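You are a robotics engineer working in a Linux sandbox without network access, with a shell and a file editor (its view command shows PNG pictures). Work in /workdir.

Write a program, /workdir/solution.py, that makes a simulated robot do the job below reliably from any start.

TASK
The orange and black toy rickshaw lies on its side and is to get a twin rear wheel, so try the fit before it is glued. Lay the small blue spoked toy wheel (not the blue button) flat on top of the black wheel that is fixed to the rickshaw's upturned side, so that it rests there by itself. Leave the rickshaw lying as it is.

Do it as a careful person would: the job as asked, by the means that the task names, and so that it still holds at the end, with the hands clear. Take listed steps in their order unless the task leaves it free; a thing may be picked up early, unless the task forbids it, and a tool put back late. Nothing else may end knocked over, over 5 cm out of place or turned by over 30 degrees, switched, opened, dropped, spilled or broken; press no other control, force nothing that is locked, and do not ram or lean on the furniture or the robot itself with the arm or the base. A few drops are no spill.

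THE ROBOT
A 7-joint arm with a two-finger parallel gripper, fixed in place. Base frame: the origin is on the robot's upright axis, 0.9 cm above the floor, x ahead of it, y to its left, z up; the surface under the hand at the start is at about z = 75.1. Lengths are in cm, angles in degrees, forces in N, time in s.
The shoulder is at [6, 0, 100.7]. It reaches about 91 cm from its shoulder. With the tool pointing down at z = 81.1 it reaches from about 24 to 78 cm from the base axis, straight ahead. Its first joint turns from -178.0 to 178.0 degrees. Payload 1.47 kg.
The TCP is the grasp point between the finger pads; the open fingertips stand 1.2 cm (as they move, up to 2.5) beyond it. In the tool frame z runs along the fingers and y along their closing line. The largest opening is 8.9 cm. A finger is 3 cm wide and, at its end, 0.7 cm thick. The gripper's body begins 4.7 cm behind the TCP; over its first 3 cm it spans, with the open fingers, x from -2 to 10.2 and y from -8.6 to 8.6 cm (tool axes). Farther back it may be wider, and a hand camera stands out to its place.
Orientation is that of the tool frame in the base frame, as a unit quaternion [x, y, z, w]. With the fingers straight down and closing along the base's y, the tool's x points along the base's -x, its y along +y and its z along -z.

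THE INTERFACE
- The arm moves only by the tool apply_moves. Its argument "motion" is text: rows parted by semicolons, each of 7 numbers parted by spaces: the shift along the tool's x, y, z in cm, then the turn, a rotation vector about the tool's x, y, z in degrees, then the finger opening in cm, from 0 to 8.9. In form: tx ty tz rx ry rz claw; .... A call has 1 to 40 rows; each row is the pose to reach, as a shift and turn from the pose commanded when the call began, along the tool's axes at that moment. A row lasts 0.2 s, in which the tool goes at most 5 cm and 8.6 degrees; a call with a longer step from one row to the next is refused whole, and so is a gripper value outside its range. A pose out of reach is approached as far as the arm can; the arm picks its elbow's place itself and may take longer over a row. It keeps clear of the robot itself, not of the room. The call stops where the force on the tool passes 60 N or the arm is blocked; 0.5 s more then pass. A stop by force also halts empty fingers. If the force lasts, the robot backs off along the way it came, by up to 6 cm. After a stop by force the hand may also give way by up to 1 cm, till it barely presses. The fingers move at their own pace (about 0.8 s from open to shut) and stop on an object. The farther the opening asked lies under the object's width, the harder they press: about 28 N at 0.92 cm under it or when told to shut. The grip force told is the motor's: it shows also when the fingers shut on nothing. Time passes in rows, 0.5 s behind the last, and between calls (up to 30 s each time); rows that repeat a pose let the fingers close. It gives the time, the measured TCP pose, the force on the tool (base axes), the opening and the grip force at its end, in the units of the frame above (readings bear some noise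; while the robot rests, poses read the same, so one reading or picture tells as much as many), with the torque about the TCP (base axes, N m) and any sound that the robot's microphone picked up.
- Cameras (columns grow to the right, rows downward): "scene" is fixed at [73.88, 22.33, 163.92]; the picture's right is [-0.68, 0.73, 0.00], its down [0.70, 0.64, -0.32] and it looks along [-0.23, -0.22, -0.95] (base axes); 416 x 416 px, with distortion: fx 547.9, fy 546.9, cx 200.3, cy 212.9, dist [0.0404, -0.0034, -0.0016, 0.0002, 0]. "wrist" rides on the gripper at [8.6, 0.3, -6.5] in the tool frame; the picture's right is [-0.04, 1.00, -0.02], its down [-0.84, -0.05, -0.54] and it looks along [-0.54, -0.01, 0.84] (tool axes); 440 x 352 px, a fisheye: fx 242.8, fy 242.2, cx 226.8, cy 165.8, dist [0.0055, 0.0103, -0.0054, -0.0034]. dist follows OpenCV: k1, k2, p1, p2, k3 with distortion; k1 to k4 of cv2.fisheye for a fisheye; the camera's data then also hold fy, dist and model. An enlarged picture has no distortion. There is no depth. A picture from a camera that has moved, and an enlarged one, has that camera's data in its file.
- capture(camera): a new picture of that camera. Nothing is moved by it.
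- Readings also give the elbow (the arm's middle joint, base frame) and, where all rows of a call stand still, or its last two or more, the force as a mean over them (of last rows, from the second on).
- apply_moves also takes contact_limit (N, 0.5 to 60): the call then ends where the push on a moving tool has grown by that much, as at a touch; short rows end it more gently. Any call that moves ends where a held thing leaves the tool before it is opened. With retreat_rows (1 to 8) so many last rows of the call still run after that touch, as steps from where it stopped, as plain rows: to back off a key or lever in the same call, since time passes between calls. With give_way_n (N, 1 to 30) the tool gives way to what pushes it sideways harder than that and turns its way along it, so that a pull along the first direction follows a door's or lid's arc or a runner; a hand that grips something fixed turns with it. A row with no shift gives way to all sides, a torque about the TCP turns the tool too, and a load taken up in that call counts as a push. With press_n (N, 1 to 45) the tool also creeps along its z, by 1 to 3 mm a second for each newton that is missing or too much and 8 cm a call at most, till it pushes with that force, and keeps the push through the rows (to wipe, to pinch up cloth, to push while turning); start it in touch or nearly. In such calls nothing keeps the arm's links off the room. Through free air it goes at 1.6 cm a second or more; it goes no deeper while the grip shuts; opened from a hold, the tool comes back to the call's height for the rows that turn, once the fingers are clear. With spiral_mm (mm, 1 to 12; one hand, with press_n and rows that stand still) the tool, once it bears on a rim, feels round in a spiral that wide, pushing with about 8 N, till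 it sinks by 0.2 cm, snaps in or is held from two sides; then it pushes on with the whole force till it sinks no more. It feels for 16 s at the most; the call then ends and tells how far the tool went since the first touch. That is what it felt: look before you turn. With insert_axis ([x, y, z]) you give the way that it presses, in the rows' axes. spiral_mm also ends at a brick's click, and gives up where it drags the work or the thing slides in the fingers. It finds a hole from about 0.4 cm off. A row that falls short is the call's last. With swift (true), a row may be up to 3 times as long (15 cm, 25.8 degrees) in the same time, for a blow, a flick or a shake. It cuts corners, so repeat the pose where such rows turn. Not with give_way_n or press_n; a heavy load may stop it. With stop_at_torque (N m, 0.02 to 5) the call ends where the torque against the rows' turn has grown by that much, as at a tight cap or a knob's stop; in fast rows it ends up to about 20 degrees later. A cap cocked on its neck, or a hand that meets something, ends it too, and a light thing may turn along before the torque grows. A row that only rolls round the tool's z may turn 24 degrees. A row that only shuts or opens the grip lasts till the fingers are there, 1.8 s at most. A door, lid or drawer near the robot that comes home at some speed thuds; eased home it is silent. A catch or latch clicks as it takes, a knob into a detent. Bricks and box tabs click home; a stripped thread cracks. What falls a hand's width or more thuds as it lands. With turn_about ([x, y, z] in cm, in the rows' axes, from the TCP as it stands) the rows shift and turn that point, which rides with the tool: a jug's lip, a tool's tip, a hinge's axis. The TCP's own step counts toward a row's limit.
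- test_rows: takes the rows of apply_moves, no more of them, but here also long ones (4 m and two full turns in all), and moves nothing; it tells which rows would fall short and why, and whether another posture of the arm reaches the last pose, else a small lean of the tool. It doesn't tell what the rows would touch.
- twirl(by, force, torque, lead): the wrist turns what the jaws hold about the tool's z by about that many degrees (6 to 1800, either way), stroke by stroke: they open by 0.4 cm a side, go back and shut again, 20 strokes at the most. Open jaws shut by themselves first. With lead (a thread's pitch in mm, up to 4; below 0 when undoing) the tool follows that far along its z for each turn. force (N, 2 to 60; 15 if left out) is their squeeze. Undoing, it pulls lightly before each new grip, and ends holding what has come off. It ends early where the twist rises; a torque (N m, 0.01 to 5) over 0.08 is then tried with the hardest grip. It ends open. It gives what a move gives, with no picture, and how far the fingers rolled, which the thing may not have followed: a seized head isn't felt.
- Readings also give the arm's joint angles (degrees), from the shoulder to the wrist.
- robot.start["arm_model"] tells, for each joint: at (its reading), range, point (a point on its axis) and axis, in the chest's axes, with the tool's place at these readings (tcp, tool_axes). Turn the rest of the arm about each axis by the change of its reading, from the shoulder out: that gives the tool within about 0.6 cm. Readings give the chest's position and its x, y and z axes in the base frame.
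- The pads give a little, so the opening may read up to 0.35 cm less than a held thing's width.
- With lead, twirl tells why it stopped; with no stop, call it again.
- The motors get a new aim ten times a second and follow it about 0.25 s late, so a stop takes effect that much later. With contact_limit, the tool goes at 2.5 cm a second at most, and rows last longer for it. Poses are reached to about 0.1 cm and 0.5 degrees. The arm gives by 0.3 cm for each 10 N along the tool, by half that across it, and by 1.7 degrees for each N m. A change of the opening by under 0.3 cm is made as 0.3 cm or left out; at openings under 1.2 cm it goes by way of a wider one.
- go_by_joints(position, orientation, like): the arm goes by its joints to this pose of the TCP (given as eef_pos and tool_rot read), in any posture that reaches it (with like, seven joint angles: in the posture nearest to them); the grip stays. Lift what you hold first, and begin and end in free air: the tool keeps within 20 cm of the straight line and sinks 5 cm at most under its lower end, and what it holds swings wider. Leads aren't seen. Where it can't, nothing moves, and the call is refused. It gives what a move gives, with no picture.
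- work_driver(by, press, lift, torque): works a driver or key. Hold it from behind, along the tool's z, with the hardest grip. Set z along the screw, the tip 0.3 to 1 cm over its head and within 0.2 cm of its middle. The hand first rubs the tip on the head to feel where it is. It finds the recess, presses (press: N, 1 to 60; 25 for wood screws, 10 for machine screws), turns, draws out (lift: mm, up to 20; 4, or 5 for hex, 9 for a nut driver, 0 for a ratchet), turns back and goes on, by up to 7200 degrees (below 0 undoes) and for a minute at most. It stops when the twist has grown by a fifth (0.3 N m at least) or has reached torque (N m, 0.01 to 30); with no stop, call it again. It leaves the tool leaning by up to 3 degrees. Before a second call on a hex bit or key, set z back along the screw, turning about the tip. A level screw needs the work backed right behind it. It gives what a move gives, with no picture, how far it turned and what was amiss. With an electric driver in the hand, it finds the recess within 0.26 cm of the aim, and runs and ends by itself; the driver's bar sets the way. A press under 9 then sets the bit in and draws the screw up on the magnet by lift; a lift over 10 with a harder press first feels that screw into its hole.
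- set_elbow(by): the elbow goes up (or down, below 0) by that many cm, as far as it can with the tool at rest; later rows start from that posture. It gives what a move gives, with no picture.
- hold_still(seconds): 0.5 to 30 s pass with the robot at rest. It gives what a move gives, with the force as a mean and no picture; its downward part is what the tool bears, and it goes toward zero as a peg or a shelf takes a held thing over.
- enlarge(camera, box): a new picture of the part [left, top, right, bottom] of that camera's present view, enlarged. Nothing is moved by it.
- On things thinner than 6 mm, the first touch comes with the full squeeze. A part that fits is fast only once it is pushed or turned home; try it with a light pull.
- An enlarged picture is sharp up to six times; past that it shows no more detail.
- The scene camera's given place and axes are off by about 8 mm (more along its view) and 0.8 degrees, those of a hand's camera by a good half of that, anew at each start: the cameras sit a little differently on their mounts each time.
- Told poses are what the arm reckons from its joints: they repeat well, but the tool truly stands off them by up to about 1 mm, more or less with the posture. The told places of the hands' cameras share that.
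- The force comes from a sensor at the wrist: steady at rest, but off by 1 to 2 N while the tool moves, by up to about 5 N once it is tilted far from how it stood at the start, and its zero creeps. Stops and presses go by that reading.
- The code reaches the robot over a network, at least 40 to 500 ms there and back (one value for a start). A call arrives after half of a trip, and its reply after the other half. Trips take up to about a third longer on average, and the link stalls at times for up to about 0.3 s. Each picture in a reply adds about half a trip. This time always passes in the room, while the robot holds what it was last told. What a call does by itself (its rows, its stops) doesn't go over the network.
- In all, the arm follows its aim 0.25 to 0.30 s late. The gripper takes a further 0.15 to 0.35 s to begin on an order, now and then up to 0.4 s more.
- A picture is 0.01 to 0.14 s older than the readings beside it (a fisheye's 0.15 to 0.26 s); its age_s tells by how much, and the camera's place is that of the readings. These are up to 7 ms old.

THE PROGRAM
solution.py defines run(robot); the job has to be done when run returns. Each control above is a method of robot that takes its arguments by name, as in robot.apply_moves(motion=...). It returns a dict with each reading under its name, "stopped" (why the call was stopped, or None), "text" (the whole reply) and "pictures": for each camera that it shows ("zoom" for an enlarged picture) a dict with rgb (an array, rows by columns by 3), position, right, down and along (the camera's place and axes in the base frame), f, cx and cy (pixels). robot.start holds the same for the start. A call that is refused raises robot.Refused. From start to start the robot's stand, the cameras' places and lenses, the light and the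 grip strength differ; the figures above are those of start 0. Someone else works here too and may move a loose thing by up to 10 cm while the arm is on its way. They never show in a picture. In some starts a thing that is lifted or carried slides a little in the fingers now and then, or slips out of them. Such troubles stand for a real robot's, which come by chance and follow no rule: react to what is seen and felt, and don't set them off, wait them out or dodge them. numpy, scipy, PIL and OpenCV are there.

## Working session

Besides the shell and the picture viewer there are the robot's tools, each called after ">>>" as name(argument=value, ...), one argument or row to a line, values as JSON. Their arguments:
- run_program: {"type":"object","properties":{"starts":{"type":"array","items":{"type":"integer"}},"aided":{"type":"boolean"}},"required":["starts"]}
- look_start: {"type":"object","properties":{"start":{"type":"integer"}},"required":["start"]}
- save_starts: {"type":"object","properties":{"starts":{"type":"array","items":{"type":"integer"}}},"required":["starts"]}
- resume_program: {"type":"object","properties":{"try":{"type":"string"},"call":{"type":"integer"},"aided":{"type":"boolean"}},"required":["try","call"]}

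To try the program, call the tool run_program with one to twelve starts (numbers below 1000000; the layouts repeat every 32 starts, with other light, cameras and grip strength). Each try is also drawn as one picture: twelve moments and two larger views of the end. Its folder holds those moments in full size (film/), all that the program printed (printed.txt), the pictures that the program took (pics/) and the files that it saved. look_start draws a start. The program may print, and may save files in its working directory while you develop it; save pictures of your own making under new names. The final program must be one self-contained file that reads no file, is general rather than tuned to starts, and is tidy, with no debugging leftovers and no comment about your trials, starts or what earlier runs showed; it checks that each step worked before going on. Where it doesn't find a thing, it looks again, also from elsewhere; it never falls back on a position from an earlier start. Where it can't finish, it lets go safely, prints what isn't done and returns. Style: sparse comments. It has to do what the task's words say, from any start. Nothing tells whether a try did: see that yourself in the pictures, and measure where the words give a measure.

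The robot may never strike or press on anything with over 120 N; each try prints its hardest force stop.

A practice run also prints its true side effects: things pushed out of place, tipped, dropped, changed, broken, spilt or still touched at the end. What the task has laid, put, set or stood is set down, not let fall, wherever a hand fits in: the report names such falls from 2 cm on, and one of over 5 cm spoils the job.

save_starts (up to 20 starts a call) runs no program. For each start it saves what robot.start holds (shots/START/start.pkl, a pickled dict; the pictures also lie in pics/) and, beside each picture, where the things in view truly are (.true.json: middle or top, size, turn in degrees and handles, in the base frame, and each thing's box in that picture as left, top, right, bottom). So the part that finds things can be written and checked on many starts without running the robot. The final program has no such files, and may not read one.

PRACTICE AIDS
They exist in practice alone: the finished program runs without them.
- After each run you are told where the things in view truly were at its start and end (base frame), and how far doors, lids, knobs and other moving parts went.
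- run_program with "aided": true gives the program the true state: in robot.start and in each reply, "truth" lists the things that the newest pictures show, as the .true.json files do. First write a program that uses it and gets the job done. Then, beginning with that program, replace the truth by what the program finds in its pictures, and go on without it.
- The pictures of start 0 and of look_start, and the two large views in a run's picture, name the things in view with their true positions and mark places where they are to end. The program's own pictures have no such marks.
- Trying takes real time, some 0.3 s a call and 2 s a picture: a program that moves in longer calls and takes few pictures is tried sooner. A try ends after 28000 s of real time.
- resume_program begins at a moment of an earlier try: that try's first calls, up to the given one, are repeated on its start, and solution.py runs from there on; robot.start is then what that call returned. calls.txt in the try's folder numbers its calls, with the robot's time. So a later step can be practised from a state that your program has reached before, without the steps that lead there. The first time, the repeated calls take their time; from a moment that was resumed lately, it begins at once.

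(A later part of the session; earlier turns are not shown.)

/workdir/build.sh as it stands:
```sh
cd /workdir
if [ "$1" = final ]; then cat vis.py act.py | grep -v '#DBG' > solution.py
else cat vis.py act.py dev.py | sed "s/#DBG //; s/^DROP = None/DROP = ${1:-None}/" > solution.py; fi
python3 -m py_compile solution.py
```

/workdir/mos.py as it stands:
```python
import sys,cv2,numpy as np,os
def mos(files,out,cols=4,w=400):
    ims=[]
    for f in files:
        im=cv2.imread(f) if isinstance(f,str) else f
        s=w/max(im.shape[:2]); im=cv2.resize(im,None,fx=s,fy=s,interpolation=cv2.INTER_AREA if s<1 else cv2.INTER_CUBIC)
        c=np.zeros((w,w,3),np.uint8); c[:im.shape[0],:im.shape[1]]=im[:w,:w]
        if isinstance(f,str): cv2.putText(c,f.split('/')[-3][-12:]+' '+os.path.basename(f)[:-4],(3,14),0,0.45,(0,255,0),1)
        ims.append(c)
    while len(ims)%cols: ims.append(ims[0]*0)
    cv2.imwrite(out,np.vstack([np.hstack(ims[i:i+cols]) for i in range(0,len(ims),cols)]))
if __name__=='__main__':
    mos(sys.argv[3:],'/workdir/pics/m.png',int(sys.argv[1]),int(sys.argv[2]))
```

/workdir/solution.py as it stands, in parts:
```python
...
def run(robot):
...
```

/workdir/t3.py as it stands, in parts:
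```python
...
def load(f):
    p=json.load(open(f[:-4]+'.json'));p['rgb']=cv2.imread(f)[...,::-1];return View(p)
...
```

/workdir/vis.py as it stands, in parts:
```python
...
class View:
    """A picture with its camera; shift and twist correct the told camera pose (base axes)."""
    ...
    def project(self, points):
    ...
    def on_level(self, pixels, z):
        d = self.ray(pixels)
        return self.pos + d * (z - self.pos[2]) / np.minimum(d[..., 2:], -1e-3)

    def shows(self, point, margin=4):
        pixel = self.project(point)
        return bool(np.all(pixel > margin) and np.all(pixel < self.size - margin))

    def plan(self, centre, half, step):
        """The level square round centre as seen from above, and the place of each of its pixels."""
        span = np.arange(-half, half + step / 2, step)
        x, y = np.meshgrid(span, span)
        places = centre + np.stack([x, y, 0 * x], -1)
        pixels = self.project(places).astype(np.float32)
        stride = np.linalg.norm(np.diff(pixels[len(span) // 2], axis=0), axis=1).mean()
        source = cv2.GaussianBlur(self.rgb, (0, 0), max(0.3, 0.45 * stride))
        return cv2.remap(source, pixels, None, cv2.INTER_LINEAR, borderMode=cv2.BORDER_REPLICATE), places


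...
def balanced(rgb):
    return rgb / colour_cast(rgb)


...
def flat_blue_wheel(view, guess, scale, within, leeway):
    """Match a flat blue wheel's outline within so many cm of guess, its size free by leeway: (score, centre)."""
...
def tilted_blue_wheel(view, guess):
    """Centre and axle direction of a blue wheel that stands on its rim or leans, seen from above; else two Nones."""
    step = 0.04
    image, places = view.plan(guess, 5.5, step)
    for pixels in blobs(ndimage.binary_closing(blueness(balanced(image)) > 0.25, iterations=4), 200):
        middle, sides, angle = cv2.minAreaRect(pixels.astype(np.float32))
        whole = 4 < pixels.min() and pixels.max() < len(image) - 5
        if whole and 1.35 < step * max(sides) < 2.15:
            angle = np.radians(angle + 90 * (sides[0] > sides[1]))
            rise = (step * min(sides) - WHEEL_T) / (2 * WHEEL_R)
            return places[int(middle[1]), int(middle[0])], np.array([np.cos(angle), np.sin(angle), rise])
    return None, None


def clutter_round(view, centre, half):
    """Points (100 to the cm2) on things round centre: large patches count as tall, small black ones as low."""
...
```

```bash
cd /workdir && python3 - <<'E'
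import json,glob,collections
c=collections.defaultdict(list)
for f in sorted(glob.glob('shots/*/pics/*.true.json')):
    d=json.load(open(f))
    for t in d['things']:
        c[t['name']].append((f.split('/')[1],t.get('size'),t.get('centre')))
for k,v in c.items(): print(k,len(v),v[:2])
E
cat runs/017_start107/printed.txt; cat t10.py
```

```text
toy wheel 238 [('0', [1.7, 1.7, 0.5], [51.8, 8.9, 75.4]), ('0', [1.7, 1.7, 0.5], [82.0, 10.0, 79.9])]
sponge 34 [('0', None, [52.6, 41.5, 76.8]), ('0', None, [52.6, 41.5, 76.8])]
wooden plaque 24 [('0', [14.0, 10.0, 1.2], [65.6, 43.1, 75.7]), ('0', [14.0, 10.0, 1.2], [65.6, 43.1, 75.7])]
rear axle 16 [('1', None, [67.2, -37.7, 78.1]), ('1', None, [67.2, -37.7, 78.1])]
glue gun 38 [('1', [21.1, 14.4, 3.1], [70.5, -16.1, 79.1]), ('1', [21.1, 14.4, 3.1], [70.5, -16.1, 79.1])]
toy truck 10 [('1', [11.3, 4.2, 3.4], [68.3, -41.1, 79.4]), ('1', [11.3, 4.2, 3.4], [68.3, -41.1, 79.4])]
glue gun trigger 40 [('1', None, [69.2, -17.9, 79.0]), ('1', None, [69.2, -17.9, 79.0])]
glue gun cord 10 [('1', None, [66.6, -44.0, 77.6]), ('1', None, [66.6, -44.0, 77.6])]
glue gun stand 36 [('1', None, [77.0, -17.2, 79.9]), ('1', None, [77.0, -17.2, 79.9])]
yellow paint jar 40 [('1', [3.0, 3.0, 3.8], [76.1, -11.5, 78.8]), ('1', [3.0, 3.0, 3.8], [76.1, -11.5, 78.8])]
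clay saucer 24 [('1', [10.3, 10.3, 1.3], [79.4, -19.0, 77.6]), ('1', [10.3, 10.3, 1.3], [79.4, -19.0, 77.6])]
clay pot 6 [('1', [8.0, 7.8, 6.9], [72.4, -54.6, 80.4]), ('1', [8.0, 7.8, 6.9], [72.4, -54.6, 80.4])]
red paint jar 42 [('1', [3.0, 3.0, 3.8], [76.5, -8.3, 78.8]), ('1', [3.0, 3.0, 3.8], [76.5, -8.3, 78.8])]
blue paint jar 38 [('1', [3.0, 3.0, 3.8], [79.3, -10.5, 78.8]), ('1', [3.0, 3.0, 3.8], [79.3, -10.5, 78.8])]
ceramic tile 8 [('1', [10.0, 10.0, 0.7], [82.1, -38.8, 77.3]), ('1', [10.0, 10.0, 0.7], [82.1, -38.8, 77.3])]
front axle 8 [('11', None, [57.0, -51.6, 77.3]), ('11', None, [57.0, -51.6, 77.3])]
orange paint jar 34 [('11', [3.0, 3.0, 3.8], [71.2, -16.1, 78.0]), ('11', [3.0, 3.0, 3.8], [71.2, -16.1, 78.0])]
green paint jar 24 [('11', [3.0, 3.0, 3.8], [73.4, -18.4, 78.0]), ('11', [3.0, 3.0, 3.8], [73.4, -18.4, 78.0])]
red paint jar cap 12 [('11', [3.0, 3.0, 1.2], [75.3, -22.2, 76.8]), ('11', [3.0, 3.0, 1.2], [75.3, -22.2, 76.8])]
sanding block 8 [('15', [11.0, 6.2, 3.0], [43.0, 60.0, 76.8]), ('15', [11.0, 6.2, 3.0], [43.0, 60.0, 76.8])]
mixing cup 6 [('15', [5.2, 5.1, 3.3], [76.4, 41.1, 76.9]), ('15', [5.2, 5.1, 3.3], [76.4, 41.1, 76.9])]
newspaper 22 [('15', None, [76.0, 6.5, 75.4]), ('15', None, [76.0, 6.5, 75.4])]
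toy rickshaw 16 [('16', [9.4, 5.0, 6.2], [77.9, 9.0, 79.1]), ('16', [9.4, 5.0, 6.2], [77.9, 9.0, 79.1])]
yellow paint jar cap 14 [('18', [3.0, 3.0, 1.2], [74.3, -21.9, 76.3]), ('18', [3.0, 3.0, 1.2], [74.3, -21.9, 76.3])]
Trying again: the wheel has left the fingers.
Done: the blue wheel rests on the rickshaw's black wheel.
import json,re,glob,cv2,sys,numpy as np
from vis import *
from mos import mos
np.set_printoptions(precision=1,suppress=True)
g=np.array([71.7,-12.0,76.1]); ims=[]; last={}
for f in sorted(glob.glob('runs/016_start40/pics/*_[ws]*.png')):
    if int(f.split('/')[-1][:3])<50: continue
    j=json.load(open(f[:-4]+'.json')); j['rgb']=cv2.imread(f)[...,::-1]; v=View(j)
    if 'wrist' in f: key=tuple(np.round(v.pos/3))
    if (f[-9:],key) in last or not v.shows(g): continue
    last[(f[-9:],key)]=1
    print(f[-13:-4],[('%.2f'%s,p) for s,p in blue_spots(v,75.4) if level_distance(p,g)<3],end='; ')
    u,w=v.project(g).astype(int); ims.append(cv2.copyMakeBorder(cv2.imread(f),30,30,30,30,0)[w:w+60,u:u+60])
mos(ims[:16],'pics/m.png',8,140)
```

View /workdir/runs/017_start107/film.png

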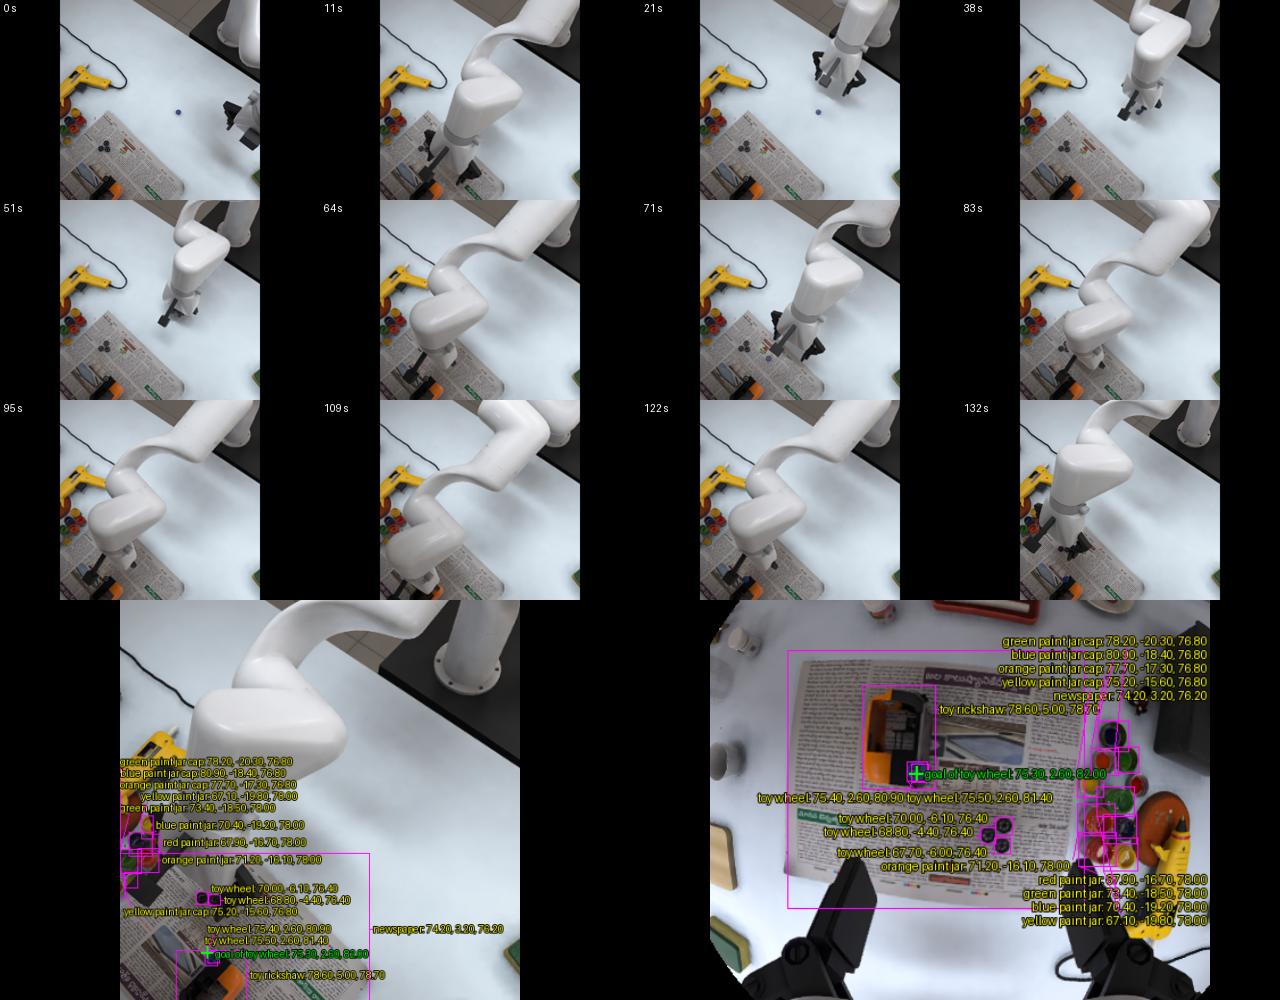

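```bash
cd /workdir && grep -rl -i "button" runs shots start0 pics 2>/dev/null | grep -v solution.py | head; grep -rho -i '"name": "[^"]*button[^}]*}' runs shots start0 2>/dev/null | sort | uniq | head; grep -rho '"name": "[^"]*"' runs --include=*.json 2>/dev/null | sort | uniq -c | sort -rn | head -70; cat dev.py
```

```text
DROP = None
_run = run
class _Spy:
    def __init__(self, robot):
        self._r = robot; self.start = robot.start; self.Refused = robot.Refused; self.last = None
        rng = np.random.default_rng(int(np.asarray(robot.start['pictures']['scene']['rgb'], np.int64).sum()))
        self.drop_at = rng.uniform(*DROP) if DROP else 1e9; self.path = 0; self.w = 8.9
    def __getattr__(self, name):
        def call(**k):
            inject = False
            if name == 'apply_moves' and 1.4 < self.w < 2.0 and 'contact_limit' not in k:
                rows = np.array([[float(x) for x in row.split()] for row in k['motion'].split(';')])
                cum = self.path + np.linalg.norm(rows[:, :3], axis=1); self.path = cum[-1]
                if cum[-1] > self.drop_at:
                    i = int(np.argmax(cum > self.drop_at)); rows[i:, 6] = 2.4; rows = rows[:i + 3]
                    k = dict(motion='; '.join(' '.join('%.3f' % x for x in row) for row in rows)); inject = True
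                    print('Inject drop at %.1f' % self.drop_at); self.drop_at = 1e9
            r = getattr(self._r, name)(**k)
            if inject: r = self._r.apply_moves(motion='0 0 0 0 0 0 0.7; 0 0 0 0 0 0 0.7')
            self.w = r.get('gripper_width', self.w)
            if 'eef_pos' in r and name != 'capture':
                self.pos = np.array(r['eef_pos'])
                print(name[:5], r['clock'], r['eef_pos'], 'F', r['ft_force'], 'w', r['gripper_width'], r['gripper_force'], str(r['stopped'] or '')[:70], [l for l in r['text'].split('\n') if 'sound' in l or 'heard' in l] or '')
            if name == 'enlarge' and 'truth' in r:
                print('  T', [(t['name'][4:6], t['centre'], t['tilt']) for t in r['truth'] if t['name'] in ('toy wheel', 'toy rickshaw')][:3])
            return r
        return call
def run(robot):
    import builtins, io
    np.set_printoptions(precision=2, suppress=True, linewidth=200)
    f = open('log.txt', 'w')
    def pr(*a):
        builtins.print(*a, file=f, flush=True)
        if str(a[0])[0].isupper() or str(a[0]).startswith('  result'): builtins.print(*a)
    _run.__globals__['print'] = pr
    _run(_Spy(robot))
```

```bash
cd /workdir && ls runs/017_start107/pics | head -12; cat mos.py; python3 mos.py 3 440 $(for s in 100 101 102 103 104 105; do ls runs/017_start$s/pics/*wrist.png | sed -n 2p; done)
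```

```text
000_scene.json
000_scene.png
000_wrist.json
000_wrist.png
002_wrist.json
002_wrist.png
003_scene.json
003_scene.png
005_zoom.json
005_zoom.png
008_zoom.json
008_zoom.png
import sys,cv2,numpy as np,os
def mos(files,out,cols=4,w=400):
    ims=[]
    for f in files:
        im=cv2.imread(f) if isinstance(f,str) else f
        s=w/max(im.shape[:2]); im=cv2.resize(im,None,fx=s,fy=s,interpolation=cv2.INTER_AREA if s<1 else cv2.INTER_CUBIC)
        c=np.zeros((w,w,3),np.uint8); c[:im.shape[0],:im.shape[1]]=im[:w,:w]
        if isinstance(f,str): cv2.putText(c,f.split('/')[-3][-12:]+' '+os.path.basename(f)[:-4],(3,14),0,0.45,(0,255,0),1)
        ims.append(c)
    while len(ims)%cols: ims.append(ims[0]*0)
    cv2.imwrite(out,np.vstack([np.hstack(ims[i:i+cols]) for i in range(0,len(ims),cols)]))
if __name__=='__main__':
    mos(sys.argv[3:],'/workdir/pics/m.png',int(sys.argv[1]),int(sys.argv[2]))
```

View /workdir/pics/m.png

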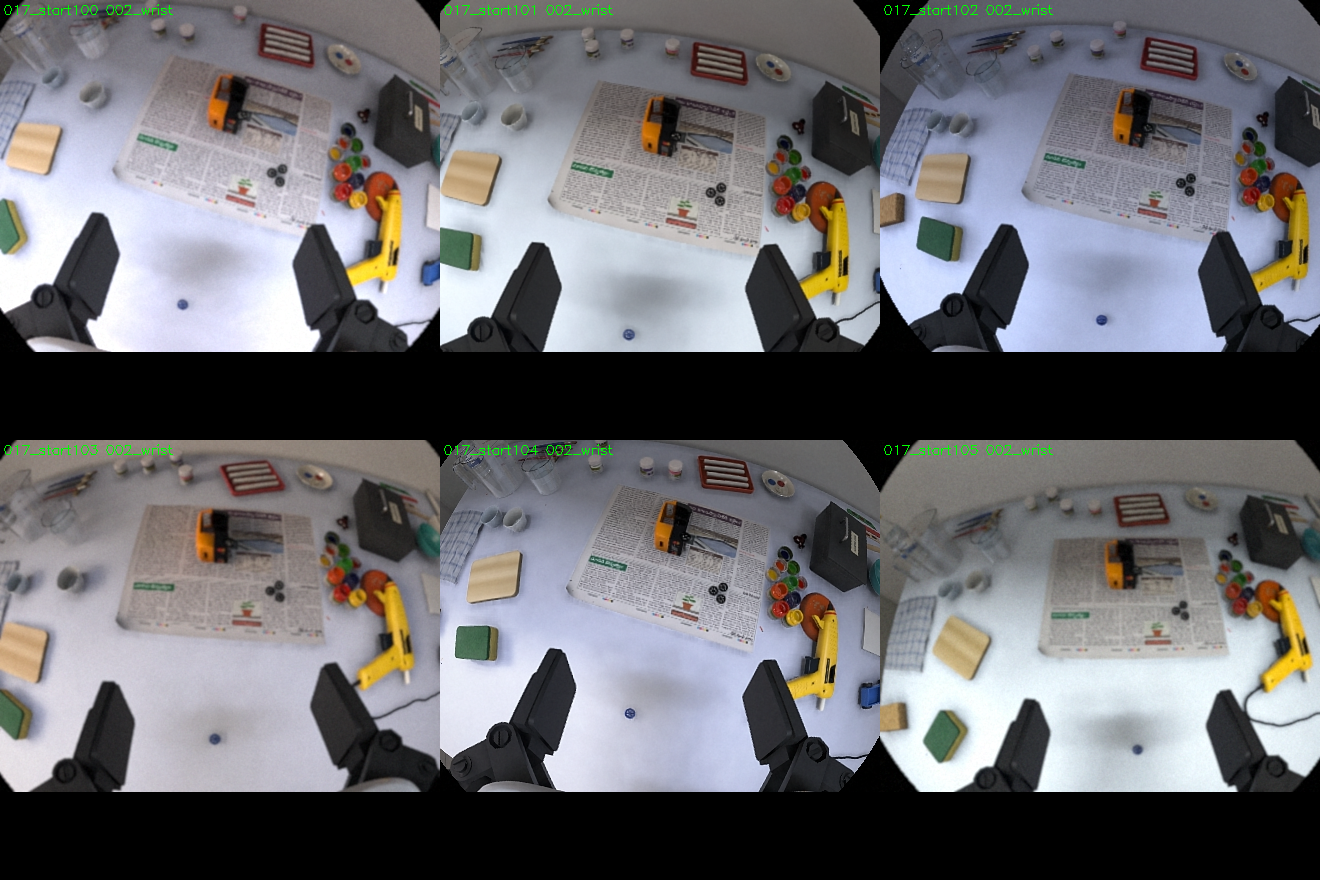

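```bash
cd /workdir && python3 - <<'E'
s=open('vis.py').read()
s=s.replace("        if whole and 1.35 < step * max(sides) < 2.15:\n","        if whole and 1.35 < step * max(sides) < 2.15 and step * min(sides) < 1.78:\n")
open('vis.py','w').write(s)
E
cat > t11.py <<'E'
import json,glob,cv2,numpy as np
from vis import *
np.set_printoptions(precision=2,suppress=True)
for f in sorted(glob.glob('runs/016_start40/pics/*_zoom.png')):
    if int(f.split('/')[-1][:3])<50: continue
    j=json.load(open(f[:-4]+'.json')); j['rgb']=cv2.imread(f)[...,::-1]; v=View(j)
    g=v.on_level(v.size/2,76.2)
    print(f[-12:],g,tilted_blue_wheel(v,g))
E
python3 t11.py; python3 - <<'E'
import ast,re
import subprocess
subprocess.run('sh build.sh final',shell=True)
src=open('/workdir/solution.py').read()
t=ast.parse(src)
names=[n.name for n in ast.walk(t) if isinstance(n,(ast.FunctionDef,ast.ClassDef))]
names+=[x.id for n in t.body if isinstance(n,ast.Assign) for tt in n.targets for x in ast.walk(tt) if isinstance(x,ast.Name)]
names+=[a.asname or a.name for n in t.body if isinstance(n,(ast.Import,ast.ImportFrom)) for a in n.names]
print('unused',[n for n in names if len(re.findall(r'\b'+n+r'\b',src))<2])
print(len(src.splitlines()),max(map(len,src.splitlines())), 'DBG' in src)
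E
sed -n 40,75p runs/016_start40/calls.txt | cut -c1-110
```

```text
055_zoom.png [78.77  2.89 76.2 ] (None, None)
059_zoom.png [ 70.2  -13.62  76.2 ] (array([ 71.3 , -11.32,  76.2 ]), array([-0.89,  0.45,  0.02]))
061_zoom.png [ 71.5  -11.95  76.2 ] (array([ 71.28, -11.25,  76.2 ]), array([-0.89,  0.45,  0.03]))
070_zoom.png [ 72.58 -12.43  76.2 ] (array([ 72.  , -11.49,  76.2 ]), array([-0.71,  0.71,  0.59]))
075_zoom.png [ 41.65 -36.15  76.2 ] (None, None)
079_zoom.png [ 70.77 -13.73  76.2 ] (array([ 71.99, -11.43,  76.2 ]), array([-0.71,  0.71,  0.59]))
083_zoom.png [ 43.52 -23.82  76.2 ] (None, None)
090_zoom.png [ 70.78 -13.78  76.2 ] (array([ 71.96, -11.52,  76.2 ]), array([-0.71,  0.71,  0.59]))
094_zoom.png [ 44.46 -23.97  76.2 ] (None, None)
098_zoom.png [27.88 40.28 76.2 ] (None, None)
107_zoom.png [53.12 -0.53 76.2 ] (None, None)
111_zoom.png [ 23.39 -17.64  76.2 ] (None, None)
121_zoom.png [ 82.65 -18.54  76.2 ] (None, None)
125_zoom.png [ 63.31 -33.74  76.2 ] (None, None)
129_zoom.png [50.37 17.17 76.2 ] (None, None)
136_zoom.png [ 82.49 -18.99  76.2 ] (None, None)
140_zoom.png [ 62.59 -34.08  76.2 ] (None, None)
144_zoom.png [49.9  -7.64 76.2 ] (None, None)
149_zoom.png [ 48.37 -32.19  76.2 ] (None, None)
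153_zoom.png [43.89 13.14 76.2 ] (None, None)
157_zoom.png [ 17.43 -16.51  76.2 ] (None, None)
163_zoom.png [53.6   0.73 76.2 ] (None, None)
167_zoom.png [ 23.83 -17.48  76.2 ] (None, None)
171_zoom.png [16.4  21.83 76.2 ] (None, None)
177_zoom.png [ 80.45 -20.47  76.2 ] (None, None)
181_zoom.png [ 59.42 -34.84  76.2 ] (None, None)
185_zoom.png [47.07 -7.34 76.2 ] (None, None)
unused ['run', 'shows']
849 120 False
40 49.4 s enlarge
41 51.5 s apply_moves
42 52.8 s apply_moves
43 55.4 s hold_still
44 55.4 s test_rows
45 56.6 s apply_moves
46 58.2 s apply_moves
47 58.4 s enlarge
48 58.6 s capture
49 58.7 s capture
50 61.0 s apply_moves
51 61.0 s enlarge
52 62.4 s apply_moves
53 62.4 s enlarge
54 62.7 s test_rows
55 65.7 s apply_moves
56 70.7 s apply_moves
57 73.1 s apply_moves
58 74.8 s apply_moves
59 77.8 s apply_moves
60 77.9 s enlarge
61 78.1 s capture
62 78.2 s capture
63 81.5 s apply_moves
64 81.5 s enlarge
65 81.8 s capture
66 81.9 s capture
67 85.0 s apply_moves
68 85.0 s enlarge
69 85.3 s capture
70 85.4 s capture
71 88.2 s apply_moves
72 88.3 s enlarge
73 89.6 s apply_moves
74 91.1 s go_by_joints
75 91.1 s capture
```

```bash
cd /workdir && python3 - <<'E'
s=open('vis.py').read()
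a=s.index("    def shows(self"); b=s.index("    def plan(self")
open('vis.py','w').write(s[:a]+s[b:])
E
grep -n "^DROP" runs/016_start40/solution.py; D=$(grep "^DROP" runs/016_start40/solution.py | sed 's/DROP = //'); sh build.sh "$D"; grep -n "^DROP" solution.py; cat summ.py lg.py
```

```text
864:DROP = (32.3,35.3)
866:DROP = (32.3,35.3)
import sys,glob,re,numpy as np
for d in sorted(glob.glob(f'/workdir/runs/{sys.argv[1]}_*'),key=lambda d:int(re.findall(r'\d+',d)[-1])):
    try:L=open(d+'/log.txt').read().split('\n')
    except Exception: print(d,'no log');continue
    g=lambda k:[l[len(k):].strip() for l in L if l.startswith(k)]
    mn=lambda k:min([float(x.split()[0]) for x in g(k)] or [9])
    T=[eval(x) for x in g('  T')]
    tr=''
    if T and len(T[-1])>1:
        k0=[t for t in T[0] if t[2] in(1,2,3)]
        tr='true %s tilt %s Kmoved %s'%(np.round(np.array(T[-1][0][1])-T[-1][1][1],1),T[-1][0][2],np.round(np.array(T[-1][1][1])-k0[0][1],1)[:2] if k0 else '')
    sq=lambda l:re.sub(r' +',' ',l[-1]) if l else ''
    print(d.split('_')[-1],'lean %.0f'%float((g('  lean') or [0])[-1]),'sc %.2f %.2f %.2f b %.2f h %.2f hub %.2f'%(mn('  rickshaw spokes'),mn('  spokes'),mn('  last spokes'),mn('  blue'),mn('  held'),float((g('  hub') or [9])[-1])),'n',len(g('  touch')),len(g('  laid')),sq(g('  laid')),sq(g('  unloaded')),tr)
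import sys,re
# lg.py RUN START FROM TO : condensed log
L=open(f'/workdir/runs/{sys.argv[1]}_start{sys.argv[2]}/log.txt').read().split('\n')
a,b=(int(sys.argv[3]),int(sys.argv[4])) if len(sys.argv)>4 else (0,len(L))
mv=len(sys.argv)>5
T=''
for i,l in enumerate(L):
    if l.startswith('  T'):
        t=eval(l[3:]); T=' | T %s %s'%(t[0][1],t[0][2]) if t else ''; continue
    if not a<=i<b: continue
    if l[:5] in('apply','go_by','hold_'):
        if mv: print(i,re.sub('stopped in.*','STOP',l).replace(',',''))
        continue
    print(i,re.sub(' +',' ',l)[:95]+T.replace(',','')); T=''
```

>>> run_program(
  starts=[40],
  aided=true,
)

```text
start 40: the program ran to its end; ended at 204 s after 144 calls; force stops 0; side effects: none; picture: runs/018_start40/film.png
truly, at the start (base frame, cm): toy wheel middle [48.2, 7.7, 75.6], turned -95.0 degrees; toy wheel middle [78.1, 2.8, 80.1], turned -85.0 degrees; sponge middle [53.9, 40.0, 77.0]; toy wheel middle [69.6, -5.0, 75.7], turned -95.0 degrees; toy wheel middle [70.9, -3.5, 75.7], turned -70.0 degrees; toy wheel middle [71.9, -5.3, 75.7], turned -45.0 degrees; newspaper middle [77.0, 3.6, 75.4], its own corners [[67.0, 21.9, 77.7], [60.8, -11.5, 76.0], [87.9, -15.8, 75.4], [93.3, 18.6, 75.8]], 100% lying open; glue gun trigger middle [59.7, -23.6, 77.4], slid to -0.0 (shut 0.0, open 1.4); red paint jar middle [68.8, -15.6, 77.3], turned -123.0 degrees
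truly, at the end (base frame, cm): 
truly, parts that move: glue gun trigger slides from 0 (shut) to 14 (open) mm: -0 at the start, -0 to -0 on the way, -0 at the end; glue gun stand turns from 0 (shut) to 80 (open) degrees: 0 at the start, 0 to 0 on the way, 0 at the end
Inject drop at 34.9
Trying again: the wheel has left the fingers.
Trying again: the fingers did not come down beside the wheel.
Trying again: the fingers did not come down beside the wheel.
Trying again: the fingers did not come down beside the wheel.
  result [ 0.23 -0.04  0.07] alike 0.99
Done: the blue wheel rests on the rickshaw's black wheel.
```

```bash
cd /workdir && python3 lg.py 018 40 55 400 m | cut -c1-150
```

```text
55 apply 58.0 [73.39 2.5 89.13] F [0.0 -0.1 -0.1] w 8.87 0.0  
57  inspect blue 0.28 spokes 0.07 [79.25 4.33 81.75] | T [73.0 -7.6 75.7] 0
58 apply 60.3 [68.01 -6.96 87.07] F [-0.7 -0.4 0.3] w 8.87 0.0  
60  inspect blue 0.91 spokes 0.87 [73.11 -7.54 75.67] | T [73.0 -7.6 75.7] 0
61 apply 62.0 [68.51 -2.66 84.97] F [-0.3 -0.4 0.0] w 8.87 0.1  
63  Bspokes 0.86 [73.07 -7.52 75.67] | T [73.0 -7.6 75.7] 0
64 apply 64.0 [67.51 -11.65 85.17] F [-0.5 -0.1 -0.3] w 8.87 0.2  
66  Bspokes 0.88 [73.08 -7.4 75.67] | T [73.0 -7.6 75.7] 0
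67  face [73.07 -7.46 76.23] miss 0.003
68 apply 65.8 [73.3 -7.52 84.19] F [-0.1 -0.3 -0.1] w 2.73 0.0  
69 apply 67.0 [73.39 -7.56 84.21] F [0.0 -0.1 0.1] w 2.73 0.0  
70 apply 73.9 [73.42 -7.63 78.53] F [-0.2 -0.1 0.7] w 2.73 0.0 STOP
71 apply 75.2 [73.34 -7.55 78.55] F [-0.1 -0.3 0.6] w 2.73 0.1 STOP
72  touch True off [ 0.01 -0.02 -0.53]
73 Trying again: the fingers did not come down beside the wheel.
74  lean 4.0
75 apply 77.0 [73.33 -7.55 85.33] F [0.0 -0.2 0.1] w 2.73 0.1  
76 apply 78.6 [68.03 -7.14 87.04] F [-0.5 0.1 0.1] w 8.87 0.0  
78  inspect blue 0.91 spokes 0.88 [73.11 -7.47 75.64] | T [73.0 -7.6 75.7] 0
79 apply 80.2 [68.55 -2.57 85.05] F [-0.2 -0.2 -0.1] w 8.87 0.1  
81  Bspokes 0.89 [73.07 -7.56 75.64] | T [73.0 -7.6 75.7] 0
82 apply 81.9 [67.49 -11.68 85.13] F [-0.3 -0.1 0.2] w 8.87 0.2  
84  Bspokes 0.91 [73.14 -7.41 75.64] | T [73.0 -7.6 75.7] 0
85  face [73.11 -7.49 76.28] miss 0.025
86  pull 30 cost 0.06 [73.11 -7.47 75.65] [72.1 -7.91 77.92]
87 apply 84.2 [70.25 -8.64 84.38] F [-0.2 -0.3 0.3] w 2.73 0.1  
88 apply 88.6 [72.06 -7.91 79.96] F [-0.2 -0.1 0.1] w 2.73 0.0  
89 apply 92.1 [72.1 -7.91 78.44] F [-0.6 -0.6 0.9] w 2.73 0.1 STOP
90 apply 93.4 [72.12 -7.91 78.45] F [-0.5 -0.5 0.9] w 2.73 0.0 STOP
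91 Trying again: the fingers did not come down beside the wheel.
92  lean 4.0
93 apply 95.2 [72.17 -7.98 85.41] F [-0.6 -0.2 0.0] w 2.73 0.0  
94 apply 97.4 [67.99 -7.08 86.99] F [-0.3 0.1 0.1] w 8.83 0.1  
96  inspect blue 0.91 spokes 0.87 [73.1 -7.41 75.58] | T [73.0 -7.6 75.7] 0
97 apply 99.0 [68.49 -2.45 85.0] F [0.0 -0.4 -0.1] w 8.83 0.0  
99  Bspokes 0.88 [73.04 -7.55 75.58] | T [73.0 -7.6 75.7] 0
100 apply 100.7 [67.53 -11.57 84.98] F [-0.6 -0.2 0.0] w 8.83 0.1  
102  Bspokes 0.89 [73.09 -7.39 75.58] | T [73.0 -7.6 75.7] 0
103  face [73.06 -7.48 76.24] miss 0.019
104  pull 60 cost 0.12 [73.1 -7.41 75.65] [72.45 -8.29 77.92]
105 apply 103.8 [71.22 -9.92 84.38] F [-0.1 -0.4 0.0] w 2.67 0.1  
106 apply 108.2 [72.48 -8.26 79.98] F [-0.3 -0.4 0.3] w 2.67 0.1  
107 apply 111.8 [72.43 -8.27 78.46] F [-0.7 -0.2 0.5] w 2.67 0.0 STOP
108 apply 113.2 [72.46 -8.27 78.46] F [-0.3 -0.3 0.9] w 2.67 0.0 STOP
109 Trying again: the fingers did not come down beside the wheel.
110  lean 4.0
111 apply 115.0 [72.48 -8.32 85.37] F [-0.6 -0.2 0.2] w 2.67 0.2  
112 apply 117.8 [67.96 -7.02 87.08] F [-0.3 0.0 0.5] w 8.87 0.1  
114  inspect blue 0.91 spokes 0.87 [73.11 -7.45 75.67] | T [73.0 -7.5 75.7] 0
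115 apply 119.5 [68.5 -2.51 85.02] F [-0.6 -0.4 0.6] w 8.87 0.1  
117  Bspokes 0.87 [73.07 -7.49 75.67] | T [73.0 -7.5 75.7] 0
118 apply 121.2 [67.53 -11.62 85.15] F [-0.2 -0.1 0.2] w 8.87 0.0  
120  Bspokes 0.91 [73.11 -7.5 75.67] | T [73.0 -7.5 75.7] 0
121  face [73.09 -7.5 75.98] miss 0.020
122  pull 90 cost 0.18 [73.11 -7.45 75.65] [72.99 -8.54 77.92]
123 apply 124.8 [72.74 -10.58 84.45] F [-0.2 -0.5 0.2] w 2.67 0.2  
124 apply 129.1 [73.03 -8.49 79.84] F [-0.4 -0.2 0.0] w 2.67 0.1  
125 apply 133.5 [73.05 -8.5 78.06] F [-0.5 -0.3 0.8] w 2.67 0.1 STOP
126 apply 134.8 [73.02 -8.5 78.06] F [-0.7 0.1 0.9] w 2.67 0.2 STOP
127 apply 135.9 [73.01 -8.51 78.18] F [-0.3 0.0 0.1] w 2.67 0.0  
128 apply 137.7 [73.01 -8.51 78.18] F [-0.3 -0.2 0.1] w 1.67 22.8  
129 apply 139.5 [72.88 -9.2 79.35] F [-0.5 -0.2 0.2] w 1.67 23.2  
130 apply 141.7 [72.48 -13.49 79.39] F [-0.2 0.1 0.1] w 1.67 22.8  
131 apply 144.6 [72.44 -13.5 78.33] F [-0.1 -0.3 0.4] w 1.67 22.7  
132 apply 146.2 [72.46 -13.5 78.27] F [0.1 -0.3 0.5] w 2.73 0.0  
133 apply 148.0 [72.43 -13.5 85.38] F [-0.5 -0.2 0.2] w 2.73 0.0  
134 apply 151.6 [67.52 -11.61 87.02] F [-0.1 -0.3 0.2] w 8.87 0.0  
136  inspect blue 0.90 spokes 0.90 [ 72.63 -12.36 75.71]
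137 apply 153.2 [68.38 -7.19 85.16] F [-0.2 -0.1 0.1] w 8.87 0.0  
139  Bspokes 0.91 [ 72.6 -12.45 75.71]
140 apply 154.9 [66.85 -16.02 85.14] F [-0.1 0.0 0.0] w 8.87 0.1  
142  Bspokes 0.89 [ 72.64 -12.44 75.71]
143  face [ 72.62 -12.45 76.09] miss 0.016
144 apply 156.8 [72.78 -12.41 84.19] F [-0.4 -0.3 0.3] w 2.64 0.1  
146  blue 0.88 [ 72.6 -12.41 75.74]
147 apply 158.7 [73.22 -12.4 80.91] F [-2.6 1.6 16.5] w 2.64 0.0  
148 apply 160.1 [73.14 -12.45 80.92] F [0.0 0.3 0.2] w 2.64 0.1 STOP
149 apply 166.1 [72.72 -12.41 78.12] F [-0.4 0.0 0.7] w 2.64 0.1 STOP
150 apply 167.4 [72.73 -12.42 78.12] F [-0.4 0.3 0.8] w 2.64 0.1 STOP
151  touch True off [ 0.05 -0.02 -0.1 ]
152  seat off [0.04 0.01 0.1 ]
153 apply 168.6 [72.69 -12.4 78.21] F [-0.3 0.1 0.2] w 2.64 0.1  
154 apply 170.6 [72.69 -12.4 78.21] F [-0.4 0.1 -0.1] w 1.71 25.5  
155 apply 172.1 [72.7 -12.41 79.44] F [-0.4 0.1 0.5] w 1.71 26.2  
156 apply 174.3 [72.64 -12.45 84.57] F [-0.5 -0.4 -0.1] w 1.71 24.7  
157 apply 177.9 [71.9 2.69 84.62] F [-0.5 0.0 0.2] w 1.71 25.6  
159  last spokes 0.82 [78.07 2.94 80.53] before [78.15 2.95 80.53]
160 apply 180.2 [78.22 3.03 84.33] F [-0.2 -0.1 0.5] w 1.71 25.6  
162  hub 0.66
163  held 0.66 [-0.51 0.03 2.54] level [-0.2 0.03 -0.01]
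164 apply 181.7 [78.43 2.96 84.01] F [-0.2 0.0 0.2] w 1.71 25.8  
166  hub 0.70
167  held 0.70 [-0.45 0.01 2.54] level [-0.14 0.01 -0.01]
168 apply 187.0 [78.43 3.01 83.25] F [-0.5 -0.3 1.1] w 1.71 25.5 STOP
169 apply 188.7 [78.36 2.91 83.24] F [-0.7 -0.4 2.1] w 1.71 25.0 STOP
171  hub 0.83
172  held 0.83 [-0.45 -0.01 2.54] level [-0.14 -0.01 -0.01]
173  laid True off [-0.01 0.02 0.12] push 1.9
174 apply 190.0 [78.36 2.9 83.32] F [-0.5 -0.3 1.6] w 1.71 25.3  
175  unloaded 1.4
177  hub 0.80
178  held 0.80 [-0.44 -0.02 2.54] level [-0.13 -0.02 -0.01]
179 apply 192.3 [78.36 2.9 83.32] F [-0.5 -0.1 0.4] w 2.73 0.0  
180 apply 194.3 [78.41 2.94 85.74] F [-0.5 -0.6 0.1] w 2.73 0.1  
181 apply 196.2 [71.92 2.72 85.67] F [-0.3 -0.1 0.1] w 2.73 0.0  
182 apply 197.6 [71.87 2.64 84.58] F [-0.1 -0.1 0.2] w 2.73 0.1  
184 apply 199.0 [71.83 2.65 85.42] F [-0.4 0.0 0.2] w 2.73 0.0  
185 apply 200.6 [72.98 7.09 90.09] F [-0.3 0.0 0.2] w 8.87 0.1  
187  Bspokes 0.73 [78.27 2.89 80.8 ]
188 apply 202.3 [73.4 -1.96 90.12] F [-0.3 0.0 0.3] w 8.87 0.1  
190  Bspokes 0.75 [78.33 2.9 80.8 ]
191  face [78.3 2.9 81.15] miss 0.033
192  result [ 0.23 -0.04 0.07] alike 0.99
193 Done: the blue wheel rests on the rickshaw's black wheel.
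194 apply 203.8 [73.45 -1.95 93.42] F [-0.2 -0.5 0.0] w 8.87 0.1  
195 
```

View /workdir/runs/018_start40/film.png

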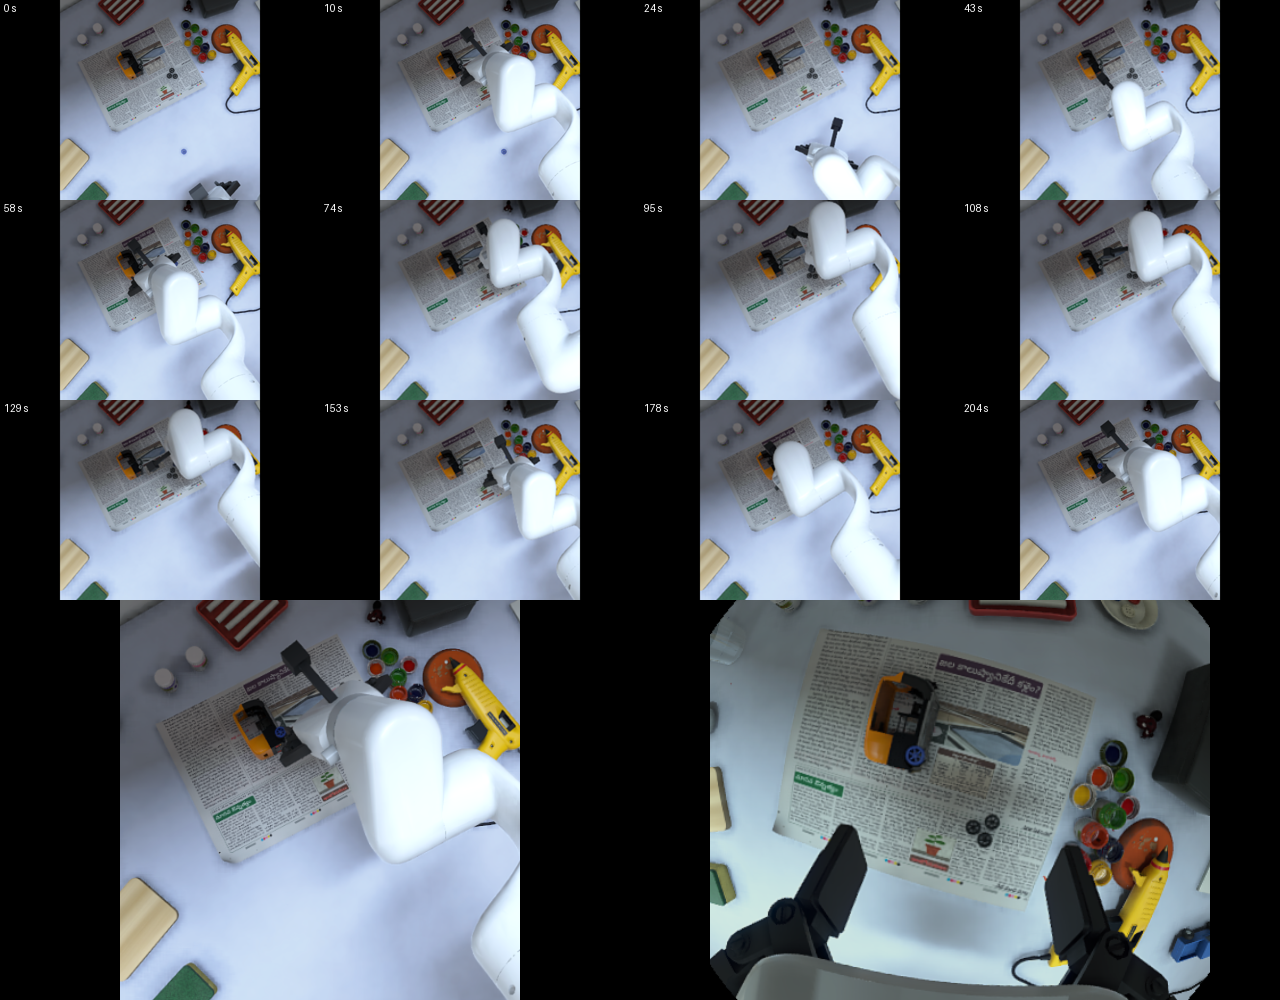

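```bash
cd /workdir && grep -n enlarge runs/018_start40/calls.txt | tr '\n' ';' | cut -c1-900; ls runs/018_start40/pics | grep zoom.png | tr '\n' ' '; cat > t12.py <<'E'
import json,glob,cv2,sys,numpy as np
from vis import *
from mos import mos
ims=[]
for f in sorted(glob.glob('runs/018_start40/pics/*_zoom.png')):
    j=json.load(open(f[:-4]+'.json')); j['rgb']=cv2.imread(f)[...,::-1]; v=View(j)
    g=v.on_level(v.size/2,75.7)
    if int(f.split('/')[-1][:3])<50 or not 19.5<v.pos[2]-75.7<22.5 or v.size[0]/v.focal[0]<0.5: continue
    s,c=flat_blue_wheel(v,g,1,5,0.32)
    c=v.on_level(v.project(c),75.7)
    image,places=v.plan(c,5.5,0.1); b=balanced(image); val=b.max(2)
    dark=val<0.28*np.percentile(val,85); col=b.min(2)<0.3*val
    print(f[-12:],c.round(1),len(clutter_round(v,c,5.5)),np.percentile(val,85))
    m=np.zeros_like(image); m[dark,0]=255; m[col,1]=255
    ims+= [image[...,::-1].astype(np.uint8),m.astype(np.uint8)]
mos(ims,'pics/m.png',4,300)
E
python3 t12.py
```

```text
5:5 6.4 s enlarge;7:7 8.2 s enlarge;9:9 9.9 s enlarge;14:14 13.3 s enlarge;16:16 14.9 s enlarge;18:18 16.5 s enlarge;20:20 19.4 s enlarge;22:22 23.9 s enlarge;24:24 26.8 s enlarge;27:27 28.8 s enlarge;39:39 49.2 s enlarge;46:46 58.1 s enlarge;50:50 60.4 s enlarge;52:52 62.2 s enlarge;54:54 64.1 s enlarge;63:63 78.7 s enlarge;65:65 80.3 s enlarge;67:67 82.0 s enlarge;76:76 97.4 s enlarge;78:78 99.1 s enlarge;80:80 101.0 s enlarge;89:89 117.9 s enlarge;91:91 119.5 s enlarge;93:93 121.2 s enlarge;107:107 151.7 s enlarge;109:109 153.3 s enlarge;111:111 155.0 s enlarge;114:114 156.9 s enlarge;124:124 177.9 s enlarge;126:126 180.2 s enlarge;128:128 181.7 s enlarge;131:131 188.8 s enlarge;133:133 190.1 s enlarge;138:138 197.8 s enlarge;141:141 200.7 s enlarge;143:143 202.4 s enlarge;
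005_zoom.png 007_zoom.png 010_zoom.png 015_zoom.png 017_zoom.png 020_zoom.png 022_zoom.png 025_zoom.png 027_zoom.png 030_zoom.png 046_zoom.png 054_zoom.png 058_zoom.png 060_zoom.png 063_zoom.png 073_zoom.png 076_zoom.png 078_zoom.png 089_zoom.png 091_zoom.png 094_zoom.png 105_zoom.png 107_zoom.png 110_zoom.png 127_zoom.png 130_zoom.png 132_zoom.png 135_zoom.png 147_zoom.png 149_zoom.png 151_zoom.png 155_zoom.png 157_zoom.png 162_zoom.png 166_zoom.png 168_zoom.png 058_zoom.png [73.2 -7.1 75.7] 390 175.625
073_zoom.png [73.2 -7.  75.7] 445 179.34679
089_zoom.png [73.2 -7.  75.7] 410 162.31699
105_zoom.png [73.2 -7.  75.7] 408 174.63199
127_zoom.png [ 72.8 -11.9  75.7] 0 179.43005
```

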